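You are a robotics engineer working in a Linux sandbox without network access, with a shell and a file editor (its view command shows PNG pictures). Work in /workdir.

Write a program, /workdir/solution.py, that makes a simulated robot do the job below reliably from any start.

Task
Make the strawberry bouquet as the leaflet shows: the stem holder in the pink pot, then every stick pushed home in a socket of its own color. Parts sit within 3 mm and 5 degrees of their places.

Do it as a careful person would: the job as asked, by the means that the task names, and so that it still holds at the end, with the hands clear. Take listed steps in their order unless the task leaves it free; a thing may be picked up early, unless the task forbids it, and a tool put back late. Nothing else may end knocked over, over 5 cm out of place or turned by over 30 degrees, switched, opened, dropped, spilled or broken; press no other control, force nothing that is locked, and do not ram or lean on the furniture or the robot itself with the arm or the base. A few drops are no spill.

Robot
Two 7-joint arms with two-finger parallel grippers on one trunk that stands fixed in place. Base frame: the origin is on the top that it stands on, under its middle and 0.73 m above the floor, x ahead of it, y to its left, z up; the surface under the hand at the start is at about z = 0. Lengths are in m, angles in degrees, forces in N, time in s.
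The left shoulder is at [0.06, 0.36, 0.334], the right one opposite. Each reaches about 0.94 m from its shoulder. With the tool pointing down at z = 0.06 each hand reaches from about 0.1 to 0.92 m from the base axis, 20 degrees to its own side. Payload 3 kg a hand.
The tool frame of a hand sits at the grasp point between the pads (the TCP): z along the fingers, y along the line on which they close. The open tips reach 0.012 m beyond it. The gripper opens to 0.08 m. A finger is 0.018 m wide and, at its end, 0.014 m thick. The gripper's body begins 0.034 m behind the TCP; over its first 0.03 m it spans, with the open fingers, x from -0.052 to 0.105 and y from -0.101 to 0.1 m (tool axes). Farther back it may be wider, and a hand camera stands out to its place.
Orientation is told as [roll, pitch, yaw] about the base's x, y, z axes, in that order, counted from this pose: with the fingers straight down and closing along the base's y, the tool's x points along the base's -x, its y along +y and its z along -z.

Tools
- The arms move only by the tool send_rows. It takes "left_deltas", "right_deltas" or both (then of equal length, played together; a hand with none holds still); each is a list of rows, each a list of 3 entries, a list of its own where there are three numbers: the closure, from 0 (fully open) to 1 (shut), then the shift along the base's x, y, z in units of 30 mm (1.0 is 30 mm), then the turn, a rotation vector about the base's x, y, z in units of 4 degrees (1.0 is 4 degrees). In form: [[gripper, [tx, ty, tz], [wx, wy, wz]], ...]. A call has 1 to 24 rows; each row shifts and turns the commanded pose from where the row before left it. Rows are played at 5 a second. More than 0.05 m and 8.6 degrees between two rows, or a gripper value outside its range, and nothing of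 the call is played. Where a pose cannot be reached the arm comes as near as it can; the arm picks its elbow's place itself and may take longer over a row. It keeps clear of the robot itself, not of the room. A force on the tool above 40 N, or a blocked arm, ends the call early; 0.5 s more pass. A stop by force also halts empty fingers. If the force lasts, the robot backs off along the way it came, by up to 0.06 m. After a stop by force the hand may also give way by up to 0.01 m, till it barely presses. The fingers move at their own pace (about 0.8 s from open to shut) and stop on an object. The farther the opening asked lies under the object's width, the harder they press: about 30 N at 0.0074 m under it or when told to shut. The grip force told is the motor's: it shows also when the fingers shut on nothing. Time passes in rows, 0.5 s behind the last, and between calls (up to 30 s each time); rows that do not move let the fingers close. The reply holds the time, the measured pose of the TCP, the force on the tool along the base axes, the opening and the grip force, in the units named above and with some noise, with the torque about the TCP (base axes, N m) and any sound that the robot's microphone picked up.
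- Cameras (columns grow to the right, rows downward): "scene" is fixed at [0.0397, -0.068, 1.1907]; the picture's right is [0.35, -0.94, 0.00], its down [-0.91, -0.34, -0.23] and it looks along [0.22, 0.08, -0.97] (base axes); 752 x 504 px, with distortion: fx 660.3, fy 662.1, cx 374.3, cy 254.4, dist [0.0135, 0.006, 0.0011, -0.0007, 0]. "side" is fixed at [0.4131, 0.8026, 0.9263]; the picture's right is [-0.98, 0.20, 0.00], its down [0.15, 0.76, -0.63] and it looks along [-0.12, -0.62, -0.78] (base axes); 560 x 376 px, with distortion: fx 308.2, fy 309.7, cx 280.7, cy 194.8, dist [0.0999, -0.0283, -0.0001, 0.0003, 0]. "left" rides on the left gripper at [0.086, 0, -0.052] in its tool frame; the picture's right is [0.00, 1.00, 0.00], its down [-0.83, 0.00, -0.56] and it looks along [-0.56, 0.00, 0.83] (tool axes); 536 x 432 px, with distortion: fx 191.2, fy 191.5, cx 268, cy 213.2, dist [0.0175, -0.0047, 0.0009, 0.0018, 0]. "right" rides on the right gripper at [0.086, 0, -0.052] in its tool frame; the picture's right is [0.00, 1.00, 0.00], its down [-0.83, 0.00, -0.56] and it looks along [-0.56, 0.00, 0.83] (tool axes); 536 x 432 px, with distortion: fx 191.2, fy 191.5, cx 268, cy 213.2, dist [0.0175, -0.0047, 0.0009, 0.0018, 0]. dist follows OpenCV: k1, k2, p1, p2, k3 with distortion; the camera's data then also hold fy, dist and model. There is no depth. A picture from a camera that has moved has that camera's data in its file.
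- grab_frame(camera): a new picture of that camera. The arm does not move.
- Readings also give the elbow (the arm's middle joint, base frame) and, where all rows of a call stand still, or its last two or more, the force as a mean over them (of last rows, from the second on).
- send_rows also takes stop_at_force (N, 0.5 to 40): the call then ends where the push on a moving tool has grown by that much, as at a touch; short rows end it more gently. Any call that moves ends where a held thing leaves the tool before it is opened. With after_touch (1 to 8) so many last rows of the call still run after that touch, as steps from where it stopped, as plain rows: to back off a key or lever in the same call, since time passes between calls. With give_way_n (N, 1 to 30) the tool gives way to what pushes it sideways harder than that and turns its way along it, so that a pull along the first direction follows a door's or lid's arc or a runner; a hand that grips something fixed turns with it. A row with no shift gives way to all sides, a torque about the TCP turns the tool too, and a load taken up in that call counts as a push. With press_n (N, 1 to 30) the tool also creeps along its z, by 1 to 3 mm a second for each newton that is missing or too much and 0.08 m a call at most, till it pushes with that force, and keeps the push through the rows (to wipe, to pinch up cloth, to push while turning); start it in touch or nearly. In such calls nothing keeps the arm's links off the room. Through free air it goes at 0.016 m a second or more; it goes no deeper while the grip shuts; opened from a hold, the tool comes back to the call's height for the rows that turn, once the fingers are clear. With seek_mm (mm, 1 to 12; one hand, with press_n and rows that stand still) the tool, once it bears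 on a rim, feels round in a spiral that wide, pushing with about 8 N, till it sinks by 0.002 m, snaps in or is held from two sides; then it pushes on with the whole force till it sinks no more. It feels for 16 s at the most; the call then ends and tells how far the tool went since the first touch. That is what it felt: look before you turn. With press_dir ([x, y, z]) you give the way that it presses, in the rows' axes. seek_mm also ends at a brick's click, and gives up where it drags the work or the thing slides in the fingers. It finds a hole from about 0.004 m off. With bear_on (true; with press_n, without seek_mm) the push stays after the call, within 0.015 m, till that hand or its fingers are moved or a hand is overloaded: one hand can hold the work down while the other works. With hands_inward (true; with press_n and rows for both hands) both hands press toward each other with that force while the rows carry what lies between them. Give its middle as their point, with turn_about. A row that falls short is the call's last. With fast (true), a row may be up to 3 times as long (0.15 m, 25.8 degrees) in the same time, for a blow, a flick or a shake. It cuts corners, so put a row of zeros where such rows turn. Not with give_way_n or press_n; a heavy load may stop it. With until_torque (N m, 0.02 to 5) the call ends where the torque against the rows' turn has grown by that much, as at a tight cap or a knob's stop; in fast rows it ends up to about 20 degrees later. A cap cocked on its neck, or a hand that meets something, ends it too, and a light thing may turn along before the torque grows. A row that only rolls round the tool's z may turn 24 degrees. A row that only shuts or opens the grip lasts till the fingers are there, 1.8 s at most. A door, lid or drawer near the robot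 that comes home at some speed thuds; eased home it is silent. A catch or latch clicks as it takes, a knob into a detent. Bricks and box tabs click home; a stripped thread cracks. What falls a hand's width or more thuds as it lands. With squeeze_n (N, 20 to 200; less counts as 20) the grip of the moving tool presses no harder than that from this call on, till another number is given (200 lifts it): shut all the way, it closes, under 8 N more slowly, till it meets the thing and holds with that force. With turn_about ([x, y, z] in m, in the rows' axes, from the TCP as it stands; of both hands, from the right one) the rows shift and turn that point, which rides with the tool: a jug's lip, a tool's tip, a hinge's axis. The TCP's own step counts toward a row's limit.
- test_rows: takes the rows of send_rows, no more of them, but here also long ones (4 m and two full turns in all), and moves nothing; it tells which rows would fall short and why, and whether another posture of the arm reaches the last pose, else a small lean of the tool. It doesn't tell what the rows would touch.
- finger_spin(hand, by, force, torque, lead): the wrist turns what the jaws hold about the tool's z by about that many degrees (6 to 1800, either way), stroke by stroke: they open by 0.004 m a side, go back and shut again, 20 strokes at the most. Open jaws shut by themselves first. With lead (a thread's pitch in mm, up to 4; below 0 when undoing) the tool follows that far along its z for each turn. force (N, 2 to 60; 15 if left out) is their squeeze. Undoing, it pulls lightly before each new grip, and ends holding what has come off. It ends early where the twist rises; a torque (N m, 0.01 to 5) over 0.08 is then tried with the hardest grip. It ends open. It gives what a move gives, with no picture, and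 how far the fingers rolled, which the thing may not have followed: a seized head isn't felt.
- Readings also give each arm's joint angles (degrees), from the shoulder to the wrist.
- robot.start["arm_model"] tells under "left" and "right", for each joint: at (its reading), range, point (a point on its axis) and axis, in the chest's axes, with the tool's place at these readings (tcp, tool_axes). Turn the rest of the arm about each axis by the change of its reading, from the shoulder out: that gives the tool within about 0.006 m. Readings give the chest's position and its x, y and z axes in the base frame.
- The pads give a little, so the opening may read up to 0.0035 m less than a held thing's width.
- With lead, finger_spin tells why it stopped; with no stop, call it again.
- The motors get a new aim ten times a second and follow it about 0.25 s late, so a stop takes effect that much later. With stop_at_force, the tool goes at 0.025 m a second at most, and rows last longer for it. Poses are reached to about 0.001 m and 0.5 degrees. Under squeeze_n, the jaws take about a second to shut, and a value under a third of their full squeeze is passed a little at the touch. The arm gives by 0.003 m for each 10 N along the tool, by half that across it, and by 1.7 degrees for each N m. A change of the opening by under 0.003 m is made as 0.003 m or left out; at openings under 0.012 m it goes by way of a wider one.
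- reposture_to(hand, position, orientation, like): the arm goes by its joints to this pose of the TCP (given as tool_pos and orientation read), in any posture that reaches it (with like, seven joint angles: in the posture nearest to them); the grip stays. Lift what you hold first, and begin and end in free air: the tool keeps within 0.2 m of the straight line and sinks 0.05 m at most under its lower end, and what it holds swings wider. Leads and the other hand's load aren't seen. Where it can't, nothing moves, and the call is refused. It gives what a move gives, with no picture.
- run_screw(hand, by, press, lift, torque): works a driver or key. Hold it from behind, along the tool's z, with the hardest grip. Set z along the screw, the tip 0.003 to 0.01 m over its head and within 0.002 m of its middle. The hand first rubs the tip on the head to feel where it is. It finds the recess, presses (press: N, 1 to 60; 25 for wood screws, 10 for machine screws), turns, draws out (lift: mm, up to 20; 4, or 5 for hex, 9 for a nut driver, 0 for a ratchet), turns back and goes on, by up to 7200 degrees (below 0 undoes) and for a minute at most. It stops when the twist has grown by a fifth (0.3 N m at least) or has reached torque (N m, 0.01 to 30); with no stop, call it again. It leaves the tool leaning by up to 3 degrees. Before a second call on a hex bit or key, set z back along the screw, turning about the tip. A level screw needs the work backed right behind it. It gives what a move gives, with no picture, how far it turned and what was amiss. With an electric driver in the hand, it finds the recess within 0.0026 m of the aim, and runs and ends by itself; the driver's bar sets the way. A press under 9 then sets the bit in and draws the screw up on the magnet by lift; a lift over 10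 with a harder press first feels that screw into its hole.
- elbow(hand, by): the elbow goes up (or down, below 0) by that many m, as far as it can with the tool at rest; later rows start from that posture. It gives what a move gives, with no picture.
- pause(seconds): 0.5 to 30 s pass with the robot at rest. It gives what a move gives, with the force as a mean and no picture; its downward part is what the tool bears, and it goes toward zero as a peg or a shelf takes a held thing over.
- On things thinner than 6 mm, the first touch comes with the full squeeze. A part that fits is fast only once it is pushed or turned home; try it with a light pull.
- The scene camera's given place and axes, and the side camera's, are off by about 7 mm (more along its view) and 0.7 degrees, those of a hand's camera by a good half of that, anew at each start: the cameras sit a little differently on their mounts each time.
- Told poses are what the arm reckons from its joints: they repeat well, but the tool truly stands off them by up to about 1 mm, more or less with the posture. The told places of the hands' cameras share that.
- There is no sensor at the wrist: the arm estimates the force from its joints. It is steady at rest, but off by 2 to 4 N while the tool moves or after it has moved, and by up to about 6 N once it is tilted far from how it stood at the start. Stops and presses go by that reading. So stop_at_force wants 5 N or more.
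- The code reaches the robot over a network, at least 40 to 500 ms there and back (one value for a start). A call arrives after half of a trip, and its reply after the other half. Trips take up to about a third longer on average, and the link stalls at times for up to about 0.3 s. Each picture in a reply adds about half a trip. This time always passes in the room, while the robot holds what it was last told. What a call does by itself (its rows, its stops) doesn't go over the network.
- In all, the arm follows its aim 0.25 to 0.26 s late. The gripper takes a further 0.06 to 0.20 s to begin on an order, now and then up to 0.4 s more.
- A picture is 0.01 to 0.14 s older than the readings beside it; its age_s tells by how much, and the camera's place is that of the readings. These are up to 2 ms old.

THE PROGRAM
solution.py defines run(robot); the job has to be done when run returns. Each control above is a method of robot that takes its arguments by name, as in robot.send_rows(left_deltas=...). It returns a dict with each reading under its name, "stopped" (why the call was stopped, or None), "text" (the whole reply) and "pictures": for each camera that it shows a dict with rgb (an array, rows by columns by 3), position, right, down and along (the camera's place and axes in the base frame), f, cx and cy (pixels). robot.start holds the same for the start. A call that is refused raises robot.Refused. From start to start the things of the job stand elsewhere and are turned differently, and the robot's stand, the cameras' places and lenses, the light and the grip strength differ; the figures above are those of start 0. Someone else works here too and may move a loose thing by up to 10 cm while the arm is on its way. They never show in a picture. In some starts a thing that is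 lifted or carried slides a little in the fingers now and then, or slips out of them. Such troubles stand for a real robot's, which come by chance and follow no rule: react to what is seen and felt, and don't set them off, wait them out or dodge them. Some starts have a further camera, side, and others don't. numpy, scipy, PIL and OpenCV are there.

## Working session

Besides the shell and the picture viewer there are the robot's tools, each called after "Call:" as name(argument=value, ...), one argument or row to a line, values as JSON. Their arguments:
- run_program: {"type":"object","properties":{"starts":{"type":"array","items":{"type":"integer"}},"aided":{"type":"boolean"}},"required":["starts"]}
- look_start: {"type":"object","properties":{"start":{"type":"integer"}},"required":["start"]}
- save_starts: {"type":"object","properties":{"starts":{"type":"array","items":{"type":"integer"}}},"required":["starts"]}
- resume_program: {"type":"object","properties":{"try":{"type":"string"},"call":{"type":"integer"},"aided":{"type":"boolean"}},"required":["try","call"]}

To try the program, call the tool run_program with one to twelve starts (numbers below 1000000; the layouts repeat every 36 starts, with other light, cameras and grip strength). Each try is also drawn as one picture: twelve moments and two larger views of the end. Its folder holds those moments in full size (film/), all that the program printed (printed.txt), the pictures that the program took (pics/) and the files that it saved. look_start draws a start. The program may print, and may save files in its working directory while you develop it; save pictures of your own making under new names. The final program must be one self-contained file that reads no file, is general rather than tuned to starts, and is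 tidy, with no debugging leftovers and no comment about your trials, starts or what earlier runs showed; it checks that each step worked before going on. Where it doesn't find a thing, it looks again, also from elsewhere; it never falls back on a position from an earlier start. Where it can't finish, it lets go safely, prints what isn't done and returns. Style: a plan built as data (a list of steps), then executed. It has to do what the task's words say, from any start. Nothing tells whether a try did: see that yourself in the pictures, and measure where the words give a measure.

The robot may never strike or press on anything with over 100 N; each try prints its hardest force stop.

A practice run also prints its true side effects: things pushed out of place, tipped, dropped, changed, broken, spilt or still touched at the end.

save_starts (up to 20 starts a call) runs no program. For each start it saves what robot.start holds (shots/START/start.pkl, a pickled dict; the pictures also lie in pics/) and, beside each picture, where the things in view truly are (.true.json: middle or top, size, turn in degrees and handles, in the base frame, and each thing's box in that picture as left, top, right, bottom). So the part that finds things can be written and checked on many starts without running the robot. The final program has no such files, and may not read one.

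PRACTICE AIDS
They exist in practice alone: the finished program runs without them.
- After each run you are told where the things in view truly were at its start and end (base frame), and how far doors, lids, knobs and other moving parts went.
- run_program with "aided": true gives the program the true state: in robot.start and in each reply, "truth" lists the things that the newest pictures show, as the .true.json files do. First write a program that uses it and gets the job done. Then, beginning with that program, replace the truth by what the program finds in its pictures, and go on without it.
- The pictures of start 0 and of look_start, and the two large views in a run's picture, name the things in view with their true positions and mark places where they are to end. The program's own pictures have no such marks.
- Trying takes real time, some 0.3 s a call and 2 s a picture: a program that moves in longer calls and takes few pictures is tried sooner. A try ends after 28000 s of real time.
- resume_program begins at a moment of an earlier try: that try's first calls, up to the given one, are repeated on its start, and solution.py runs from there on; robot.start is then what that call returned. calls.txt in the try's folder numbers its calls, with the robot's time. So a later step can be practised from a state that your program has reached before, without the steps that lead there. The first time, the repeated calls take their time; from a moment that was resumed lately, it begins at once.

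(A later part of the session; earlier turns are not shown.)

```bash
cd /workdir && cat src/a_geom.py src/b_arm.py src/c_things.py
```

```text
"""Builds the strawberry bouquet: the stem holder into the pot, then every stick into its socket.

The hand cameras survey the table and a model of it is kept up to date.  For each stick a short
list of steps (pick, hand over, insert) is planned against that model and then carried out; every
step is checked by sight or by feel, and a step that fails leads to a new look and a new plan.
"""
import copy
import itertools
from contextlib import contextmanager, suppress
from dataclasses import dataclass, replace
from functools import cache, cached_property

import cv2
import numpy as np
from scipy import ndimage
from scipy.spatial import cKDTree
from scipy.spatial.transform import Rotation

MM = 0.001
DEG = np.pi / 180
EX, EY, EZ = np.eye(3)
HANDS = ("left", "right")
OTHER = {"left": "right", "right": "left"}
RANDOM = np.random.default_rng(0)


class Setback(Exception):
    """A step did not work out; the table has to be looked at again."""


class Detour(Setback):
    """A way did not work out, but the table is as it was; another way can be tried at once."""


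class Slide(Detour):
    """The load has shifted in the fingers; the way itself was sound."""


# ---------------------------------------------------------------------------- geometry
# Poses are 4 x 4 matrices; most helpers take whole stacks of them.

def norm(v):
    return np.linalg.norm(v, axis=-1)


def unit(v):
    v = np.asarray(v, float)
    return v / np.maximum(norm(v), 1e-12)[..., None]


def across(v, axis):
    """The part of v at right angles to a unit axis."""
    return v - axis * np.sum(v * axis, axis=-1, keepdims=True)


def angle_between(a, b):
    return np.arccos(np.clip(np.sum(unit(a) * unit(b), axis=-1), -1, 1))


def heading(azimuth, elevation=0.0):
    flat = np.cos(elevation)
    return np.stack(np.broadcast_arrays(flat * np.cos(azimuth), flat * np.sin(azimuth), np.sin(elevation)), -1)


def spin(axis, angle):
    """Rotation matrices about coordinate axis 0, 1 or 2."""
    i, j = (axis + 1) % 3, (axis + 2) % 3
    out = np.zeros(np.shape(angle) + (3, 3))
    out[..., axis, axis] = 1
    out[..., i, i] = out[..., j, j] = np.cos(angle)
    out[..., j, i] = np.sin(angle)
    out[..., i, j] = -out[..., j, i]
    return out


def turn_onto(a, b):
    """The small rotation that takes one direction onto another."""
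    return Rotation.from_rotvec(np.cross(unit(a), unit(b))).as_matrix()


def pose(position=(0, 0, 0), axes=np.eye(3)):
    position, axes = np.asarray(position, float), np.asarray(axes, float)
    out = np.zeros(np.broadcast_shapes(position.shape[:-1], axes.shape[:-2]) + (4, 4))
    out[..., :3, :3], out[..., :3, 3], out[..., 3, 3] = axes, position, 1
    return out


def axes_from(z, x_hint=(0.6, 0.48, 0.64)):
    z = unit(z)
    x = unit(across(np.asarray(x_hint, float), z))
    return np.stack(np.broadcast_arrays(x, np.cross(z, x), z), -1)


def invert(frames):
    back = np.swapaxes(frames[..., :3, :3], -1, -2)
    return pose(-np.einsum("...ij,...j->...i", back, frames[..., :3, 3]), back)


def place(frames, points):
    """Points (N, 3) given in the frames, in the frames' parent: (..., N, 3)."""
    return points @ np.swapaxes(frames[..., :3, :3], -1, -2) + frames[..., None, :3, 3]


def shifted(frames, shift):
    return pose(frames[..., :3, 3] + shift, frames[..., :3, :3])


def twisted(frame, twist):
    """The frame moved by (shift, rotation vector), both in its own axes."""
    return frame @ pose(twist[:3], Rotation.from_rotvec(twist[3:]).as_matrix())


def offset(start, end):
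    """Shift and rotation vector, in base axes, that lead from one pose to another."""
    return end[:3, 3] - start[:3, 3], Rotation.from_matrix(end[:3, :3] @ start[:3, :3].T).as_rotvec()


def between(start, end, share):
    shift, turn = offset(start, end)
    return pose(start[:3, 3] + shift * share, Rotation.from_rotvec(turn * share).as_matrix() @ start[:3, :3])


def grid(*ranges):
    """All combinations of the values, one row each."""
    return np.stack(np.meshgrid(*ranges, indexing="ij"), -1).reshape(-1, len(ranges)).astype(float)


def span(low, high, step):
    return np.linspace(low, high, max(2, int(np.ceil(abs(high - low) / step)) + 1))


def balls(centres, radius):
    """Rows of (x, y, z, radius)."""
    centres = np.reshape(centres, (-1, 3))
    return np.column_stack([centres, np.broadcast_to(radius, len(centres))])


def place_balls(frames, local):
    centres = place(frames, local[:, :3])
    return np.concatenate([centres, np.broadcast_to(local[:, 3:], centres.shape[:-1] + (1,))], -1)


def ball_gap(these, those):
    """Least distance from each set of balls (M, K, 4) to the balls (N, 4) or (M, N, 4)."""
    if len(these) > 1 and these.size * those.shape[-2] > 4e6:
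        halves = np.array_split(np.arange(len(these)), 2)
        return np.concatenate([ball_gap(these[half], those if those.ndim == 2 else those[half]) for half in halves])
    a, b = these[..., :3], those[..., :3]
    squared = (a * a).sum(-1)[..., None] + (b * b).sum(-1)[..., None, :] - 2 * a @ np.swapaxes(b, -1, -2)
    gaps = np.sqrt(np.maximum(squared, 0)) - these[..., 3:] - those[..., None, :, 3]
    return gaps.min((-1, -2), initial=1.0)


def box_gap(x, y, z, box):
    """Signed distance from points to the box (x0, x1, y0, y1, z0, z1)."""
    d = [np.abs(v - (lo + hi) / 2) - (hi - lo) / 2 for v, lo, hi in zip((x, y, z), box[::2], box[1::2])]
    outside = np.sqrt(sum(np.maximum(v, 0) ** 2 for v in d))
    return outside + np.minimum(np.maximum(np.maximum(d[0], d[1]), d[2]), 0)


# ---------------------------------------------------------------------------- the arms

TOOL_DOWN = np.diag([-1.0, 1.0, -1.0])
FULL_OPENING = 80 * MM
JOINT_OFFSETS = np.array([[0, 0, 0], [0, 0, 0], [0, 0, 0], [82.5, 0, 316], [-82.5, 0, 384],
                          [0, 0, 0], [-88, 0, 107], [0, 0, 100]]) * MM
# Balls (link, x, y, z, radius) that wrap the links of the right arm; the left is its mirror image.
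LINK_BALLS = np.array([
    [0, 0, 0, -165, 62], [0, 0, -10, -110, 64], [0, 0, -35, -55, 64], [0, 0, -68, 0, 64],
    [1, 0, 20, 0, 64], [1, 0, 68, 0, 64], [1, 0, 35, 55, 64], [1, 0, 10, 110, 62], [1, 0, 0, 165, 60],
    [2, 0, 0, 220, 60], [2, 30, 15, 270, 62], [2, 82, 55, 316, 60],
    [3, 0, -55, 0, 60], [3, 0, 0, 0, 58], [3, -45, -20, 45, 62], [3, -82, 0, 95, 60],
    [4, 0, 0, -235, 58], [4, 0, 25, -185, 52], [4, 0, 60, -140, 42], [4, 0, 82, -95, 40],
    [4, 0, 88, -50, 44], [4, 0, 78, 0, 52], [4, 0, 30, 0, 56],
    [5, 0, -5, 0, 54], [5, -45, 0, -15, 54], [5, -88, 0, -35, 50], [5, -88, 0, 0, 50], [5, -88, 0, 35, 48]])
LINK_OF_BALL = LINK_BALLS[:, 0]
FOOT_BALLS = np.array([[0, 0, 20, 74], [0, 0, 85, 74], [-20, 60, 0, 44], [-20, -60, 0, 44], [-85, 0, 40, 105]]) * MM
# Boxes of the gripper in the tool frame, mirrored in y: body, collar, block, camera, stalk, wrist.
BODY_BOXES = np.array([
    [-21, 21, -103, 103, -125, -34], [-30, 30, -40, 40, -115, -70], [-53, -20, -19, 19, -87, -45],
    [74, 112, -15, 15, -86, -51], [20, 80, -6, 6, -103, -70], [-45, 45, -45, 45, -165, -111],
    [-26, 26, -95, 95, -163, -118]]) * MM
# Boxes of a finger, with y counted from its pad.
FINGER_BOXES = np.array([[-9, 9, 0, 14, -6, 12], [-10, 10, 1, 20, -18, -6], [-11, 11, 4, 27, -36, -18]]) * MM
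BODY_CORNERS, FINGER_CORNERS = (np.vstack([grid(box[:2], box[2:4], box[4:]) for box in boxes])
                                for boxes in (BODY_BOXES, FINGER_BOXES))
BODY_BALLS = np.vstack([
    balls(grid([0], span(-84, 84, 28), [-54, -80, -106]), 25), balls([[-35, 0, -58], [-35, 0, -76]], 25),
    balls([94, 0, -68], 23), balls([[35, 0, -95], [50, 0, -88], [65, 0, -81]], 10),
    balls([0, 0, -138], 52), balls([[0, -68, -140], [0, 68, -140]], 30)]) * MM
FINGER_BALLS = np.array([[0, 7, 4, 11], [0, 10, -8, 11], [0, 16, -20, 12], [0, 17, -30, 12]]) * MM
LEAN_BACK = -45 * DEG  # with the upper arm farther back, the robot may pick another posture than the one asked for
# The camera's frame (right, down, along) in the tool frame, as built.
CAMERA_MOUNT = pose([0.0863, 0, -0.052], spin(1, -34 * DEG) @ spin(2, 90 * DEG))


def both_fingers(points, opening):
    """Points or balls of one finger, for both fingers at one or more openings."""
    one = points + np.multiply.outer(opening, np.eye(points.shape[1])[1] / 2)[..., None, :]
    return np.concatenate([one, one * (1 - 2 * np.eye(points.shape[1])[1])], -2)


def hand_balls(opening):
    return np.vstack([BODY_BALLS, both_fingers(FINGER_BALLS, opening)])


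def hand_gaps(tools, opening, things, way_in=0.0, shut_to=None):
    """Least distance of the fingers and of the body from the balls, for each tool pose.

    way_in adds the room swept while coming in along the tool's z, shut_to that swept by closing.
    """
    fingers, body = np.full((2, len(tools)), 0.04)
    outer, inner = (np.broadcast_to(gap, len(tools)).astype(np.float32) / 2
                    for gap in (opening, opening if shut_to is None else shut_to))
    chunk = max(1, 200000 // max(len(things), 1))
    for first in range(0, len(tools), chunk):
        local = place(invert(tools[first:first + chunk]), things[:, :3]).astype(np.float32)
        x, y, z = local[..., 0], np.abs(local[..., 1]), local[..., 2]
        reach = things[:, 3] + 0.04
        which, ball = np.nonzero((x > -0.053 - reach) & (x < 0.112 + reach) & (y < 0.103 + reach)
                                 & (z < 0.012 + reach) & (z > -0.165 - way_in - reach))
        x, y, z, which = x[which, ball], y[which, ball], z[which, ball], which + first
        for out, boxes, low, high in ((fingers, FINGER_BOXES, inner[which], outer[which]), (body, BODY_BOXES, 0, 0)):
            gaps = np.min([box_gap(x, y, z, (x0, x1, y0 + low, y1 + high, z0 - way_in, z1))
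                           for x0, x1, y0, y1, z0, z1 in boxes.tolist()], 0)
            np.minimum.at(out, which, gaps - things[ball, 3])
    return fingers, body


class Arm:
    """Kinematics of one arm.  Postures are in radians, with the same sense on both sides."""

    def __init__(self, name, start):
        model = start["arm_model"][name]
        self.name = name
        self.sense = np.array([-1, 1, -1, 1, -1, 1, -1]) if name == "left" else np.ones(7)
        self.shoulder = np.array(model["point"][0]) + start["chest position"]
        self.low, self.high = np.sort(np.array(model["range"]) * DEG * self.sense[:, None], 1).T
        self.low[5] = max(self.low[5], -26 * DEG)  # bent back farther, the hand comes too near the forearm
        self.foot = place_balls(pose(self.shoulder * [1, 1, 0]), FOOT_BALLS)

    def frames(self, postures):
        """The seven link frames and the tool frame: (..., 8, 4, 4)."""
        frame, out = pose(self.shoulder), []
        for joint in range(7):
            frame = frame @ pose(JOINT_OFFSETS[joint], spin(1 if joint % 2 else 2, postures[..., joint]))
            out.append(frame)
        return np.stack(out + [frame @ pose(JOINT_OFFSETS[7])], -3)

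    def tool(self, postures):
        return self.frames(postures)[..., 7, :, :]

    def link_balls(self, frames):
        links = frames[..., LINK_OF_BALL, :3, :]
        local = LINK_BALLS[:, 1:4] * MM * [1, self.sense[0], 1]
        centres = np.einsum("...kij,kj->...ki", links[..., :3], local) + links[..., 3]
        return np.concatenate([centres, np.broadcast_to(LINK_BALLS[:, 4:] * MM, centres.shape[:-1] + (1,))], -1)

    def balls(self, posture, opening):
        """The whole arm, as the other arm has to keep clear of it."""
        frames = self.frames(posture)
        links = self.link_balls(frames) + np.outer(np.where(LINK_OF_BALL < 2, 21, 10), [0, 0, 0, MM])
        return np.vstack([self.foot, links, place_balls(frames[7], hand_balls(opening))])

    def probes(self, postures):
        """A few points of the arm, to measure how far it moves."""
        frames = self.frames(postures)
        tips = place(frames[..., 7, :, :], np.array([[0, 0, 0.1], [0.1, 0, -0.06], [0, 0.1, -0.06], [0, -0.1, -0.06]]))
        return np.concatenate([frames[..., 3:5, :3, 3], tips], -2)

    def apart(self, postures, others):
        return norm(self.probes(postures) - self.probes(others)).max(-1)

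    def slack(self, postures):
        """How far the postures stay from the joint limits."""
        return np.minimum(postures - self.low, self.high - postures).min(-1)

    def solve(self, tools, step=5 * DEG, slack=6 * DEG):
        """Postures for the tool poses, sampled over the last joint: (index of the pose, posture)."""
        tools = np.reshape(tools, (-1, 4, 4))
        last = np.arange(self.low[6] + slack, self.high[6] - slack, step)
        wrist = tools[:, None, :3, :3] @ spin(2, -last)
        back = np.einsum("nkji,nj->nki", wrist, self.shoulder - tools[:, :3, 3]) + JOINT_OFFSETS[6:].sum(0)
        (ux, _, uz), (fx, _, fz) = JOINT_OFFSETS[3:5]
        upper, fore = np.hypot(ux, uz), np.hypot(fx, fz)
        bend = ((back ** 2).sum(-1) - upper ** 2 - fore ** 2) / (2 * upper * fore)
        q4 = np.arccos(np.clip(bend, -1, 1)) + np.arctan2(ux, uz) - np.arctan2(fx, fz)
        side, ahead = uz * np.sin(q4) - ux * np.cos(q4) - fx, -(ux * np.sin(q4) + uz * np.cos(q4) + fz)
        reach = np.hypot(back[..., 0], back[..., 2])
        index, k = np.nonzero((np.abs(bend) < 0.96) & (np.abs(ahead) < reach) & (q4 < self.high[3] - slack))
        back, wrist, q4, side, ahead, reach = (v[index, k] for v in (back, wrist, q4, side, ahead, reach))
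        found = []
        for flip in (1, -1):
            q6 = flip * np.arccos(ahead / reach) - np.arctan2(back[:, 0], back[:, 2])
            q6 = (q6 + np.pi / 2) % (2 * np.pi) - np.pi / 2
            q5 = np.arctan2(-back[:, 1] * side, (np.cos(q6) * back[:, 0] + np.sin(q6) * back[:, 2]) * side)
            axes = wrist @ spin(1, -q6) @ spin(2, -q5) @ spin(1, -q4)
            for lean in (1, -1):
                found.append(np.stack([np.arctan2(lean * axes[:, 1, 2], lean * axes[:, 0, 2]),
                                       lean * np.arccos(np.clip(axes[:, 2, 2], -1, 1)),
                                       np.arctan2(lean * axes[:, 2, 1], -lean * axes[:, 2, 0]),
                                       q4, q5, q6, last[k]], 1))
        postures, index = np.concatenate(found), np.tile(index, 4)
        keep = (self.slack(postures) > slack) & (np.abs(postures[:, [0, 2]]).max(1) < 115 * DEG)
        return index[keep], postures[keep]

    def follow(self, posture, *goals, step=0.012):
        """The postures that the controller takes on straight moves, or None where it would fall short."""
        aims, trail = [self.tool(posture)], [posture]
        for goal in goals:
            start = aims[-1]
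            shift, turn = offset(start, goal)
            aims += [between(start, goal, share) for share in span(0, 1, step / max(norm(shift), 0.15 * norm(turn), 1e-6))[1:]]
        for aim in aims[1:]:
            q = trail[-1]
            for _ in range(2):
                frames = self.frames(q)
                axes = frames[np.arange(7), :3, [2, 1, 2, 1, 2, 1, 2]]
                jacobian = np.hstack([np.cross(axes, frames[7, :3, 3] - frames[:7, :3, 3]), axes]).T
                miss = np.concatenate(offset(frames[7], aim))
                q = q + jacobian.T @ np.linalg.solve(jacobian @ jacobian.T + 1e-6 * np.eye(6), miss)
            if self.slack(q) < 1.5 * DEG or np.abs(q - trail[-1]).max() > 14 * DEG or q[3] < 38 * DEG:
                return None
            trail.append(q)
        return np.array(trail)

    def strain(self, postures):
        """A cost that favours an upright elbow and joints well inside their ranges."""
        room = np.minimum(postures - self.low, self.high - postures)
        near_limit = np.exp(-room / (np.array([15, 15, 15, 5, 15, 12, 15]) * DEG)).sum(-1)
        leaning_back = np.exp(np.minimum((LEAN_BACK - postures[..., 1]) / (7 * DEG), 3))
        return postures[..., [0, 2, 4]] ** 2 @ [0.15, 0.3, 0.15] + 1.5 * near_limit + 0.7 * leaning_back


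# ---------------------------------------------------------------------------- the things

@dataclass(eq=False)
class Solid:
    """A convex part of one colour, given by points that span it."""
    points: np.ndarray
    colour: str


@dataclass(eq=False)
class Thing:
    """Something with a pose.  leeway says how far a fit may shift it and turn it about its hinge."""
    frame: np.ndarray
    leeway: np.ndarray
    solids: tuple = ()
    filling: np.ndarray = None
    kind = shaft = rack = None
    hinge = pose()

    @property
    def position(self):
        return self.frame[:3, 3]

    @property
    def axis(self):
        return self.frame[:3, 2]

    def balls(self):
        return place_balls(self.frame, self.filling)

    def at(self, frame):
        twin = copy.copy(self)
        twin.frame = frame
        return twin

    def loosened(self, leeway):
        """A twin with this leeway along and about the base's axes."""
        twin = copy.copy(self)
        twin.hinge, twin.leeway = pose(axes=self.frame[:3, :3].T), leeway
        return twin


def leeway(shift_mm, turn_deg):
    return np.concatenate([np.broadcast_to(shift_mm, 3) * MM, np.broadcast_to(turn_deg, 3) * DEG])


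def rings(profile, count=24):
    """Points of a body of revolution, from its (radius, height) pairs."""
    around = heading(np.arange(count) * 2 * np.pi / count)
    return np.vstack([around * radius + EZ * height for radius, height in profile])


def ring_of_balls(radius, height, size):
    return balls(rings([(radius, height)], max(1, int(2 * np.pi * radius / (0.8 * size)))), size)


SLIDING = leeway([8, 8, 0.01], [0.01, 0.01, 6])
SHAFT_RADIUS = 2 * MM
SOCKET_DEPTH, SOCKET_PLAY = 27 * MM, 3 * DEG
HOLDER_SEAT = 50 * MM
HOLDER_RADIUS, HOLDER_TOP = 54 * MM, 8 * MM
POT_RIM = (66.7 * MM, 76 * MM)
RACK_HEIGHT = 30 * MM
RACK_HOLES = ((2, 4), (3, 3))
RACK_PITCH, RACK_FLOOR = 60 * MM, 6 * MM
LEAFLET_WIDTH, LEAFLET_FOOT, LEAFLET_TOP = 0.422, np.array([0, 0, 0.0046]), np.array([0.1417, 0, 0.25])

BERRY = rings(np.array([(3.6, 27.7), (8.7, 23.5), (13.2, 15.6), (16.3, 7.3), (17.5, 0.5), (16.6, -7.4), (14.8, -10),
                        (7, -13.7)]) * MM)
BERRY_FILLING = np.array([[0, 0, 2, 17], [0, 0, 11, 14.3], [0, 0, 20, 9], [0, 0, -13, 10], [8, 0, -3, 9], [-8, 0, -3, 9],
                          [0, 8, -3, 9], [0, -8, -3, 9]]) * MM
HEART = np.array([[side * x, y, z] for x, z in [(0, -16), (15.4, -0.3), (17.6, 5.5), (16.4, 10.3), (12.2, 13.7)]
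                  for side in (-1, 1) for y in (-5.7, 5.7)]) * MM
HEART_FILLING = balls(np.array([[x, 0, z] for x, z in [(-11.5, 7), (-6, 7.5), (0, 5), (6, 7.5), (11.5, 7), (-10, 2),
                                                       (10, 2), (-5, -3), (5, -3), (0, -9)]]) * MM, 7 * MM)


@dataclass(eq=False)
class Kind:
    """A kind of stick, with the ring of sockets that takes it."""
    name: str
    count: int
    length: float  # from the middle of the head to the tip
    colour: str
    socket_colour: str
    ring: float  # radius on which the sockets' mouths lie
    height: float
    lean: float
    first_azimuth: float
    tube: float  # outer radius of a socket
    flat: bool = False

    @property
    def thickness(self):
        return 12 * MM if self.flat else 34 * MM

    def mouths(self):
        """Frames of the sockets' mouths on the holder: z points out of the socket, y away from the middle."""
        azimuths = self.first_azimuth + np.arange(self.count) * 2 * np.pi / self.count
        return pose(heading(azimuths) * self.ring + EZ * self.height,
                    spin(2, azimuths - np.pi / 2) @ spin(0, -self.lean))


# In the order of the leaflet.
KINDS = (Kind("gold strawberry", 1, 114.2 * MM, "gold", "gold", 0, 55 * MM, 0, 0, 8.3 * MM),
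         Kind("white strawberry", 4, 114 * MM, "white", "white", 25.8 * MM, 32.5 * MM, 16.7 * DEG, 45 * DEG, 6.1 * MM),
         Kind("chocolate heart", 4, 142 * MM, "red", "red", 36.4 * MM, 31.2 * MM, 22 * DEG, 0, 5 * MM, flat=True),
         Kind("pink strawberry", 8, 85.7 * MM, "pink", "rose", 50.5 * MM, 30.1 * MM, 32.3 * DEG, 22.5 * DEG, 5.5 * MM))
SOCKETS = [(kind, mouth) for kind in KINDS for mouth in kind.mouths()]


class Stick(Thing):
    """Its frame sits in the head, with z from the tip to the head and y square to a heart's faces."""

    def __init__(self, kind, frame, rack=None, socket=None):
        self.kind, self.rack, self.socket = kind, rack, socket
        self.head = HEART_FILLING if kind.flat else BERRY_FILLING
        self.stem = balls(np.outer(span(-18 * MM, -kind.length, 5 * MM), EZ), SHAFT_RADIUS + 0.5 * MM)
        roll = 20 if kind.flat else 0.01
        super().__init__(frame, leeway(0.7, [2, 2, roll]) if self.standing else leeway(6, [8, 8, roll]),
                         (Solid(HEART if kind.flat else BERRY, kind.colour),), np.vstack([self.head, self.stem]))
        self.core = 0.7 * self.solids[0].points[np.linspace(0, len(self.solids[0].points) - 1, 20).astype(int)]
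        self.shaft = ((20 if kind.flat else 25) * MM, kind.length - (SOCKET_DEPTH if self.standing else 0))
        if self.standing:
            self.hinge = pose(-EZ * kind.length)

    @property
    def standing(self):
        return bool(self.rack) or self.socket is not None

    @property
    def tip(self):
        return self.position - self.axis * self.kind.length


def make_holder(frame):
    solids = [Solid(rings([(HOLDER_RADIUS, 0), (HOLDER_RADIUS, HOLDER_TOP)], 48), "leaf")]
    filling = [ring_of_balls(radius * MM, 3.5 * MM, 6 * MM) for radius in (50, 38, 24, 10)]
    for kind, mouth in SOCKETS:
        length = (kind.height - HOLDER_TOP) / np.cos(kind.lean)
        solids.append(Solid(place(mouth, rings([(kind.tube, 0), (kind.tube, -length)], 16)), kind.socket_colour))
        filling.append(place_balls(mouth, balls(np.outer(span(-3 * MM, -length, 6 * MM), EZ), kind.tube + 0.3 * MM)))
    return Thing(frame, SLIDING, tuple(solids), np.vstack(filling))


def home_in(holder, socket, sag=0.0):
    """The frame of a stick that is pushed home in the socket, and leans outward by so much more than the socket."""
    kind, mouth = SOCKETS[socket]
    return holder.frame @ mouth @ pose(-EZ * SOCKET_DEPTH, spin(0, -sag * (kind.lean > 0))) @ pose(EZ * kind.length)


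def make_pot(frame):
    radius, height = POT_RIM
    filling = [ring_of_balls(radius - 4 * MM, height - 4 * MM, 5 * MM)]
    filling += [ring_of_balls(radius * wide - 12 * MM, height * high, 12 * MM)
                for wide, high in ((0.96, 0.7), (0.91, 0.45), (0.86, 0.18))]
    return Thing(frame, SLIDING, (Solid(rings([POT_RIM], 60), "pink"),), np.vstack(filling))


def make_block(frame, size):
    """A wooden rack or tray."""
    x, y = np.array(size) / 2
    edge, bulk = 4 * MM, 12 * MM
    outline = np.vstack([grid(span(edge - x, x - edge, edge * 1.5), [edge - y, y - edge], [RACK_HEIGHT - edge]),
                         grid([edge - x, x - edge], span(edge - y, y - edge, edge * 1.5), [RACK_HEIGHT - edge])])
    inside = grid(span(bulk - x, x - bulk, bulk * 1.2), span(bulk - y, y - bulk, bulk * 1.2), [RACK_HEIGHT - bulk])
    return Thing(frame, SLIDING, (Solid(grid([-x, x], [-y, y], [0, RACK_HEIGHT]), "wood"),),
                 np.vstack([balls(outline, edge + MM), balls(inside, bulk + MM)]))


def make_leaflet(frame):
    """Its frame sits in the middle of its foot, with x toward its back."""
    y, rise = LEAFLET_WIDTH / 2, LEAFLET_TOP - LEAFLET_FOOT
    behind = unit(np.cross(EY, rise))

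    def sheet(shares, widths, size):
        share, width = grid(shares, widths).T
        return balls(LEAFLET_FOOT + np.outer(share, rise) + np.outer(width, EY) + behind * size * 0.8, size)

    filling = [sheet(span(0.06, 0.94, 0.07), span(0.02 - y, y - 0.02, 0.02), 0.02),
               sheet([0, 1], span(-y, y, 0.01), 0.007), sheet(span(0, 1, 0.035), [-y, y], 0.007),
               balls(grid([LEAFLET_TOP[0]], span(0.03 - y, y - 0.03, 0.04), span(0.03, 0.18, 0.04)), 0.03)]
    corners = np.array([end + side * y * EY for end in (LEAFLET_FOOT, LEAFLET_TOP) for side in (-1, 1)])
    return Thing(frame, SLIDING, (Solid(corners, "white"),), np.vstack(filling))
```

View /workdir/runs/042_start253/film.png

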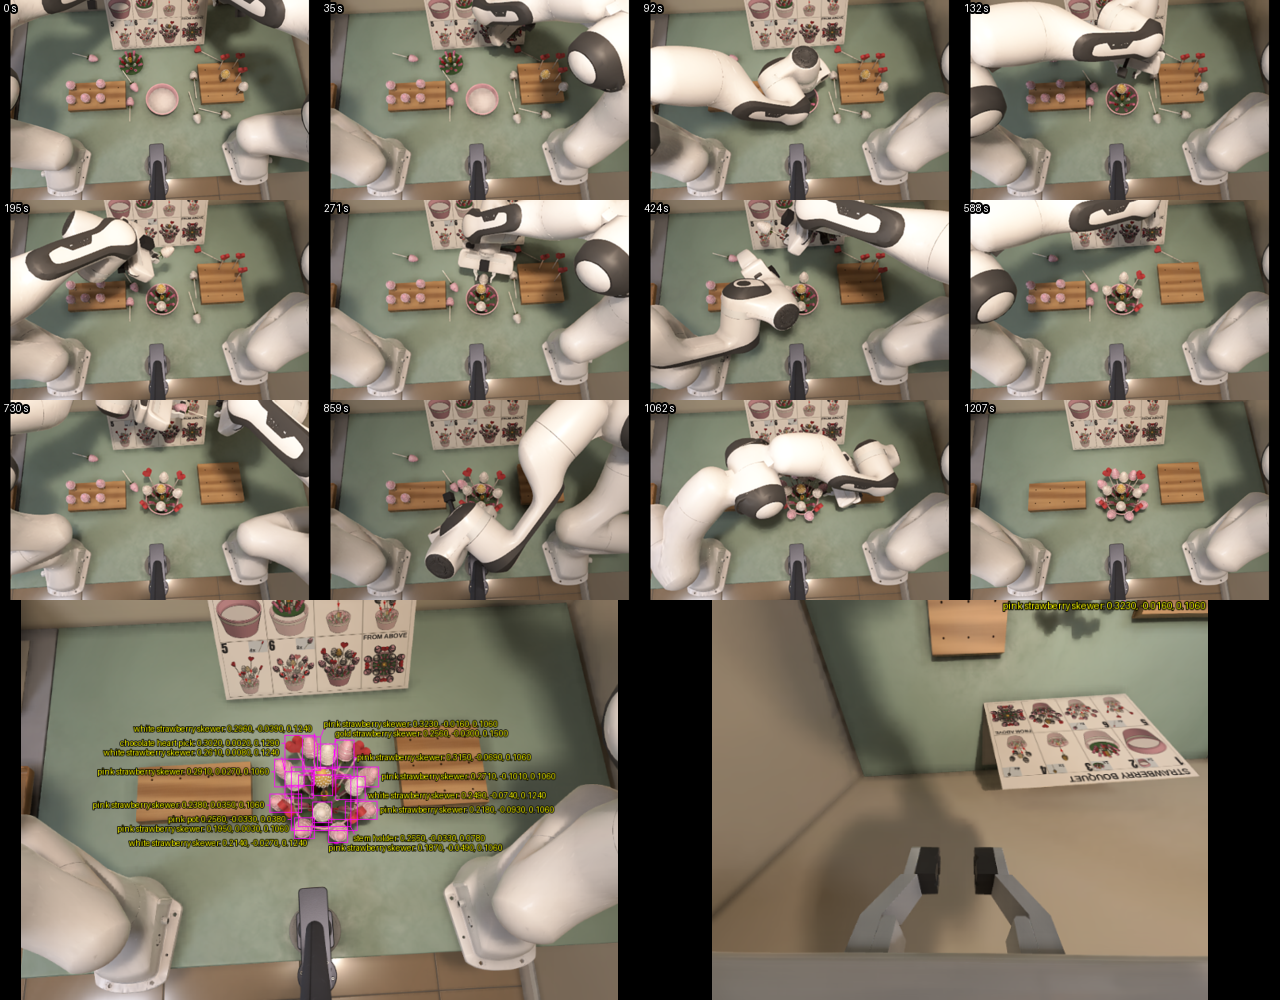

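```bash
cd /workdir && cat src/i_job.py
```

```text
# ---------------------------------------------------------------------------- doing things

TOUCH, GENTLE, FIRM = 7, 20, 30  # N: a touch, the grip on a head, and that on a shaft
CLOSE_LOOK = 25 * MM  # how far from a tight grasp a second picture is taken
HOVER = 5 * MM  # height of a stick's tip over its socket for the last picture
OVERSHOOT = 7 * MM  # how far beyond its place a thing is aimed, so that a touch ends the move
TWIST = 2.5 * DEG  # how far a heart's face may be turned from its place
PATIENCE = 9  # attempts after which a stick is put down to be picked up afresh
FEELERS = (0, 2 * MM, -2 * MM)  # where the tip is tried, toward the camera and away from it


def squared_up(thing, grasp):
    """The thing's frame in the tool's, once the pads have drawn it to their middle and laid it flat against them."""
    short, aside = grasp.settings[4:6]
    middle, turn = place(thing.frame @ grasp.tool, np.array([[0, -aside, short]]))[0], np.eye(3)
    if thing.kind and not grasp.on_head:
        turn = turn_onto(thing.axis, across(thing.axis, EY))
    elif thing.kind and thing.kind.flat and abs(thing.frame[1, 1]) > 0.7:
        turn = turn_onto(thing.frame[:3, 1], EY * thing.frame[1, 1])
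    return pose(across(middle, EY), turn) @ pose(-middle) @ thing.frame


class Job(Workplace):
    """The handling of the things; each action checks its outcome and raises Setback if it failed."""

    def __init__(self, robot):
        super().__init__(robot)
        self.shunned = []  # tool poses that did not work
        self.attempts = 0  # to plant the stick in hand
        self.pot_places = []  # where the pot stood at first, and where someone else has put it since

    @property
    def planner(self):
        return Planner(self.table, self.hands, self.shunned)

    @property
    def loaded(self):
        return next((hand for hand in self.hands.values() if hand.held), None)

    def go_to_start(self, way, posture=None):
        try:
            self.travel(way.hand, way.posture if posture is None else posture)
        except Setback:
            self.shunned.append(way.tool)
            raise

    @contextmanager
    def taking(self, way, posture=None):
        """Goes to the start of the way.  After a setback the hand comes back there, and the way is shunned."""
        self.go_to_start(way, posture)
        start = way.hand.tool
        try:
            yield
        except Setback as setback:
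            if not isinstance(setback, Slide):
                self.shunned.append(way.tool)
            way.hand.move(start, step=0.01, stop_at_force=20)
            raise

    def ease(self, hand, goal, force=TOUCH):
        """A straight move that ends at a touch.  Returns how far from the goal it ended."""
        stopped = hand.move(goal, step=5 * MM, stop_at_force=force)
        if stopped and "force" not in stopped:
            raise held_up(hand, stopped)
        return norm(hand.tool[:3, 3] - goal[:3, 3]) if stopped else 0.0

    def back_off(self, hand):
        """Out along the way in, and on for as long again where there is room."""
        shift = -hand.tool[:3, 2] * BACK_OFF
        twice = self.farther(hand, hand.posture, shift, 2) is not None
        hand.move(shifted(hand.tool, shift * (1 + twice)), step=0.01, stop_at_force=20)

    def farther(self, hand, posture, shift, times=1):
        """The posture after so many straight moves, if the last leads into more open room; else None."""
        trail = hand.arm.follow(posture, shifted(hand.arm.tool(posture), shift * times))
        if trail is not None:
            gaps = self.clearance(hand).free(trail[len(trail) * (times - 1) // times:])
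            if gaps.min() >= min(gaps[0] - MM, 8 * MM):
                return trail[-1]
        return None

    def release(self, hand, play):
        hand.held = None
        hand.grip(hand.opening + 2 * MM + 2 * play)

    def go_in(self, way, seen):
        """Brings the open fingers round the thing by sight.  Returns its frame in the tool's."""
        hand, grasp, thing = way.hand, way.grasp, way.thing
        for distance in (CLOSE_LOOK, 0) if grasp.cost > 2 else (0,):
            if seen is None:
                raise Setback("a thing is not where it was seen")
            if not way.suits(seen):
                raise Setback("a thing has moved")
            short = self.ease(hand, backed(shifted(way.tool, way.shift_for(seen)), distance))
            if short > 3 * MM:
                raise Setback(f"the {hand.name} hand met something on its way in")
            if short:
                hand.move(backed(hand.tool, 0.7 * MM))
            if distance:
                seen = self.spot(thing, self.look(hand), [seen.frame]) or seen
        return invert(hand.tool) @ seen.frame

    def shut(self, way, squeeze):
        """Shuts the fingers, and tells if they stop at the thing's width."""
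        hand, grasp, on_head = way.hand, way.grasp, way.thing.kind and way.grasp.on_head
        hand.grip(0, GENTLE if on_head else squeeze)
        hand.measured = 0
        return max(grasp.width - 6 * MM, EMPTY) < hand.opening < grasp.width + (8 if on_head else 3) * MM

    @contextmanager
    def reaching(self, way):
        """Brings the hand to a thing on the table, and gives the thing's frame in the tool's."""
        hand = way.hand
        self.park(self.other(hand))
        if self.clearance(hand).hand(hand.tool[None], hand.opening, shut_to=0)[0][0] < 3 * MM:
            self.park(hand)
        hand.grip(min(hand.opening, way.grasp.opening))
        with self.taking(way):
            hand.grip(way.grasp.opening)
            yield self.go_in(way, self.spot(way.thing, self.look(hand)))

    def drag(self, way):
        """Slides a lying stick along under the fingertips."""
        hand, press = way.hand, dict(press_n=5, press_dir=[0, 0, -1])
        with self.reaching(way):
            hand.send([(np.zeros(3), np.zeros(3))] * 5, **press)
            if hand.move(shifted(hand.tool, way.exit[0]), step=4 * MM, stop_at_force=15, **press):
                self.shunned.append(way.tool)
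        hand.move(backed(hand.tool), step=0.01, stop_at_force=20)
        self.survey()

    def lift(self, way):
        """Takes the thing that was just gripped out of its place.  Tells if it came free."""
        hand, rack = way.hand, way.thing.rack
        if rack:  # a leaning stick may bind in its hole, and then takes the rack along
            tip = hand.load.tip
            self.ease(hand, pose(tip, turn_onto(hand.load.axis, EZ)) @ pose(-tip) @ hand.tool, 15)
        start = hand.tool
        if any(self.ease(hand, shifted(start, shift), 15) > 0.02 for shift in way.exit):
            return False
        return not rack or self.spot(rack, self.look(hand)) is not None

    def pick(self, way):
        hand, thing = way.hand, way.thing
        with self.reaching(way) as frame:
            if not self.shut(way, FIRM):
                hand.grip(way.grasp.opening)
                raise Setback(f"the {hand.name} hand did not get hold")
            hand.take(thing, squared_up(thing.at(frame), way.grasp))
            self.table.remove(thing)
            self.attempts = 0
            start = hand.tool
            if not self.lift(way):
                self.knocks += 1
                self.ease(hand, start, 15)
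                self.release(hand, 4 * MM)
                raise Setback("a thing is caught in its place")

    def hand_over(self, giver, going_on):
        ways = self.planner.hand_over(giver, going_on)
        if ways is None:
            raise Detour("the hands find no way to meet")
        (give, take), taker = ways, self.other(giver)
        self.park(taker)
        self.go_to_start(give)
        take.thing = giver.load
        taker.grip(take.grasp.opening)
        if not (self.find_load(giver) or self.find_load(giver)):
            raise Detour("the stick cannot be made out between the hands")
        if not take.suits(giver.load):
            raise Slide("the stick has turned in the fingers")
        held = giver.held
        with self.taking(take):
            seen = self.spot(giver.load, self.look(taker, without=giver), jostled(giver.load.frame))
            if seen is None or not take.suits(seen):
                raise Slide("the stick is not where it was between the hands")
            frame = self.go_in(take, seen)
            giver.grip(0, GENTLE)  # a stick breaks between two firm grips
            giver.held = None  # the taker may draw the stick out of the giver's fingers
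            if not self.shut(take, GENTLE) and (giver.opening > EMPTY or taker.opening < EMPTY):
                giver.held = held
                taker.grip(take.grasp.opening)
                raise Setback(f"the {taker.name} hand did not get hold")
        taker.take(held, squared_up(held.at(frame), take.grasp))
        self.release(giver, RELEASE)
        if not take.grasp.on_head:
            taker.grip(0, FIRM)
        giver.move(backed(giver.tool), stop_at_force=20)
        self.park(giver)

    def take_aim(self, way, far):
        """Looks from over the socket.  Returns the holder as seen from here, and the tool pose that puts the stick home."""
        hand = way.hand
        view = self.look(hand)
        if self.has_slid(hand, view, by_tip=far):
            raise Slide("the stick has slid in the fingers")
        holder = self.spot_in_pot(view)
        home, tool = home_in(holder, way.socket), way.tool if far else hand.tool
        tilt = np.cross((tool @ hand.held.frame)[:3, 2], home[:3, 2]) * far
        axes = Rotation.from_rotvec(tilt).as_matrix() @ (tool @ hand.held.frame)[:3, :3]
        length = EZ * hand.held.kind.length
        return holder, pose(place(home, -length[None])[0], axes) @ pose(length) @ invert(hand.held.frame)

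    def insert(self, way):
        """Pushes the held stick home and lets go."""
        hand, table = way.hand, self.table
        out = table.home(way.socket)[:3, 2]
        self.park(self.other(hand))
        with self.taking(way, self.farther(hand, way.posture, out * 0.03)):
            holder, target = self.take_aim(way, far=True)
            for feeler in FEELERS:
                if self.ease(hand, shifted(target, out * (SOCKET_DEPTH + HOVER))) > 3 * MM:
                    raise Setback("the stick met something on its way to the socket")
                holder, target = self.take_aim(way, far=False)
                aim = shifted(target, feeler * unit(across(target[:3, 0], out)))
                self.ease(hand, shifted(aim, out * (SOCKET_DEPTH + HOVER - 2 * MM)))
                short = self.ease(hand, shifted(aim, -out * OVERSHOOT))
                if 0 < short < OVERSHOOT + SOCKET_DEPTH / 2:
                    break
                hand.move(shifted(aim, out * (SOCKET_DEPTH + HOVER + 3 * MM)), step=0.01)
                if not short:
                    raise Detour("the stick finds no bottom")
            else:
                raise Detour("the stick does not find its socket")
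        home = home_in(holder, way.socket)
        stick = Stick(hand.held.kind, pose(home[:3, 3], axes_from(out, hand.load.frame[:3, 0])), socket=way.socket)
        hold = hand.held.frame
        table.sticks.append(stick)
        self.leave_standing(hand, stick)
        for _ in range(2 * stick.kind.flat):
            twist = (offset(home, stick.frame)[1] @ out + np.pi / 2) % np.pi - np.pi / 2
            if abs(twist) < TWIST:
                break
            if self.ease(hand, stick.frame @ pose(axes=spin(2, -twist)) @ invert(hold)) < 3 * MM:
                hand.grip(0, GENTLE)  # the pads turn the heart's face outward again
            self.leave_standing(hand, stick)
        stick.frame = table.holder.frame @ invert(holder.frame) @ stick.frame

    def leave_standing(self, hand, stick):
        """Lets go of a stick in its socket, backs off and looks at it."""
        hand.held = None
        hand.grip(stick.kind.thickness + 9 * MM)
        self.back_off(hand)
        if not self.stands(stick, self.look(hand)):
            stick.socket = None
            raise Setback("the stick is not seen standing in its socket")

    def set_down(self, hand, target):
        """Lowers the held thing till it touches, lets go and backs off."""
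        self.ease(hand, shifted(target, EZ * 0.02))
        self.ease(hand, shifted(target, -EZ * 5 * MM))
        frame, kind = hand.load.frame, hand.held.kind
        if hand.tool[2, 3] - target[2, 3] > 5 * MM and not kind:  # a stick that hangs low lies down by itself
            raise Detour("something is in the way of setting down")
        self.release(hand, 6 * MM)
        self.back_off(hand)
        if kind:
            self.table.sticks.append(Stick(kind, frame))
        else:
            self.table.holder = make_holder(frame)

    def unload(self):
        """Puts what is held on a free spot, by way of the other hand where it must."""
        for slope in np.array([12, 12, 12, 70]) * DEG:
            way = self.planner.lay_down(self.loaded, slope)
            if way:
                break
            if self.loaded.held.kind:
                with suppress(Detour):
                    self.hand_over(self.loaded, for_laying_down)
        else:
            raise Setback("there is no place to put a thing down")
        self.park(self.other(way.hand))
        with self.taking(way):
            self.set_down(way.hand, way.tool)
        self.survey()

    def deliver(self, hand):
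        """Gets the held stick into a socket, changing hands where it must."""
        outlook = Outlook(self.planner, hand.held.kind)
        for _ in range(4):
            if hand.on_head and angle_between(-hand.held.axis, spin(1, 15 * DEG) @ EZ) < 53 * DEG and hand.measured < 5:
                self.park(self.other(hand))
                way = self.planner.plant(hand, outlook.urgency) if self.measure_hold(hand) else None
                if cost_of(way) < min(outlook.handing_on(hand, True) + 3, IMPOSSIBLE):
                    return self.insert(way)
            self.hand_over(hand, outlook.going_on)
            hand = self.other(hand)
        raise Detour("the stick cannot be brought to a socket")

    def clear_away(self, way):
        """Moves a stick out of the way."""
        if way.drags:
            self.drag(way)
        else:
            self.pick(way)
            self.unload()

    def fetch(self, wanted, going_on):
        """Picks up the one of wanted() that is most pressing, first clearing away what lies in the way."""
        for _ in range(8):
            if not wanted():
                raise Setback("the next thing is not in sight")
            planners = (Planner(self.table, self.hands, self.shunned, nudge) for nudge in NUDGES)
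            way = next(filter(None, (planner.toward(wanted(), going_on) for planner in planners)), None)
            if way is None:
                break
            if way.thing in wanted() and not way.drags:
                self.pick(way)
                return way.hand
            self.clear_away(way)
        raise Setback("the next thing is out of reach")

    # The steps of the plan.

    def draw_pot(self):
        """Where the arms have no room to work round the pot, takes it by its wall and draws it a little aside."""
        if all(norm(self.table.pot.position - spot) > POT_PLAY + 6 * MM for spot in self.pot_places):
            self.pot_places.append(self.table.pot.position)
        way = None if self.loaded else self.planner.draw_pot(self.pot_places)
        if way is None:
            return
        hand = way.hand
        with self.reaching(way):
            try:
                if not self.shut(way, FIRM):
                    raise Setback(f"the {hand.name} hand did not get hold of the pot")
                for shift in (EZ * 3 * MM, way.exit[0], -EZ * 3 * MM):
                    self.ease(hand, shifted(hand.tool, shift), 20)
            finally:
                hand.grip(way.grasp.opening)
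        hand.move(backed(hand.tool), step=0.01, stop_at_force=20)
        self.survey()

    def seat_holder(self):
        if self.loaded and self.loaded.held.kind:
            self.unload()
        hand = self.loaded or self.fetch(lambda: [self.table.holder], anyhow)
        way, table = self.planner.seat(hand), self.table
        if way is None:
            self.unload()
            raise Detour("the pot is out of this hand's reach")
        axes = (way.tool @ hand.held.frame)[:3, :3]
        self.park(self.other(hand))
        with self.taking(way):
            view = self.look(hand)
            held, own_view = self.refit_hold(hand, view, (7, 4, 2.5, 1.5))
            if evidence(held, own_view) > SEEN:
                hand.held.frame = held.frame
            pot = self.spot(table.pot, view)
            if pot is None or norm(pot.position - table.pot.position) > 0.01:
                raise Setback("the pot has moved")
            seat = pose(pot.position + EZ * HOLDER_SEAT, axes)
            self.set_down(hand, seat @ invert(hand.held.frame))
        seen = self.spot(table.holder, self.look(hand), [seat])
        if seen is None or norm(seen.position - seat[:3, 3]) > 6 * MM:
            raise Setback("the holder is not seen to sit in the pot")
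        table.holder.frame = pose(table.pot.position + EZ * HOLDER_SEAT, axes_from(EZ, seen.frame[:3, 0]))

    def make_room(self, kind):
        """Moves away the sticks that the bouquet would fence in once it has this kind."""
        for _ in range(5):
            way = None if self.loaded else self.planner.fenced_in(kind)
            if way is None:
                return
            self.clear_away(way)

    def plant_stick(self, kind):
        self.attempts += 1
        if self.loaded and (self.loaded.held.kind is not kind or self.attempts > PATIENCE):
            self.unload()
        if not self.loaded:
            outlook = Outlook(self.planner, kind)
            if not outlook.possible:
                raise Setback(f"no socket for a {kind.name} can be reached")
            self.fetch(lambda: self.table.waiting(kind), outlook.going_on)
        self.deliver(self.loaded)

    def let_go(self):
        """Puts down whatever is still held, and takes both hands out of the way."""
        for _ in range(3):
            with suppress(Exception):
                if self.loaded:
                    self.unload()
                for hand in self.hands.values():
                    self.park(hand)


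# ---------------------------------------------------------------------------- the plan

@dataclass(frozen=True)
class Step:
    """One line of the plan; it is due until the bouquet has this many sticks of the kind."""
    action: str
    kind: Kind = None
    count: int = 0
    tries: int = 25

    def due(self, table):
        if self.kind is None:
            return not table.seated
        return table.seated and table.planted(self.kind) < self.count

    def carry_out(self, job):
        getattr(job, self.action)(*[self.kind] * (self.kind is not None))


PLAN = [Step("draw_pot", tries=4), Step("seat_holder")] + [
    step for kind in KINDS
    for step in [Step("make_room", kind, 1, tries=5)] + [Step("plant_stick", kind, count + 1) for count in range(kind.count)]]
SURVEYS = 45
KNOCKS = 4  # after so many the table is not as it was understood, and the work is given up


def work_through(job, tries):
    """Carries out the steps that are due.  Tells whether there was any."""
    busy = False
    for step in PLAN:
        while step.due(job.table) and tries[step] < step.tries:
            tries[step] += 1
            busy = True
            try:
                step.carry_out(job)
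                break
            except Detour as detour:
                print(f"Another way is needed: {detour}.")
    return busy


def run(robot):
    job, tries, checked = Job(robot), dict.fromkeys(PLAN, 0), False
    for _ in range(SURVEYS):
        try:
            job.survey()
            checked = not work_through(job, tries)
        except Exception as setback:  # whatever it was, a new survey starts from what is there
            print(f"Setback: {setback}.")
        if checked or job.knocks >= KNOCKS:
            break
    job.let_go()
    if not checked:
        print("Not done: the last look over the bouquet.")
    if not job.table.seated:
        print("Not done: the stem holder is not in the pot.")
    for kind in KINDS:
        if job.table.free_sockets(kind):
            print(f"Not done: {len(job.table.free_sockets(kind))} of the sockets for a {kind.name} are empty.")
```

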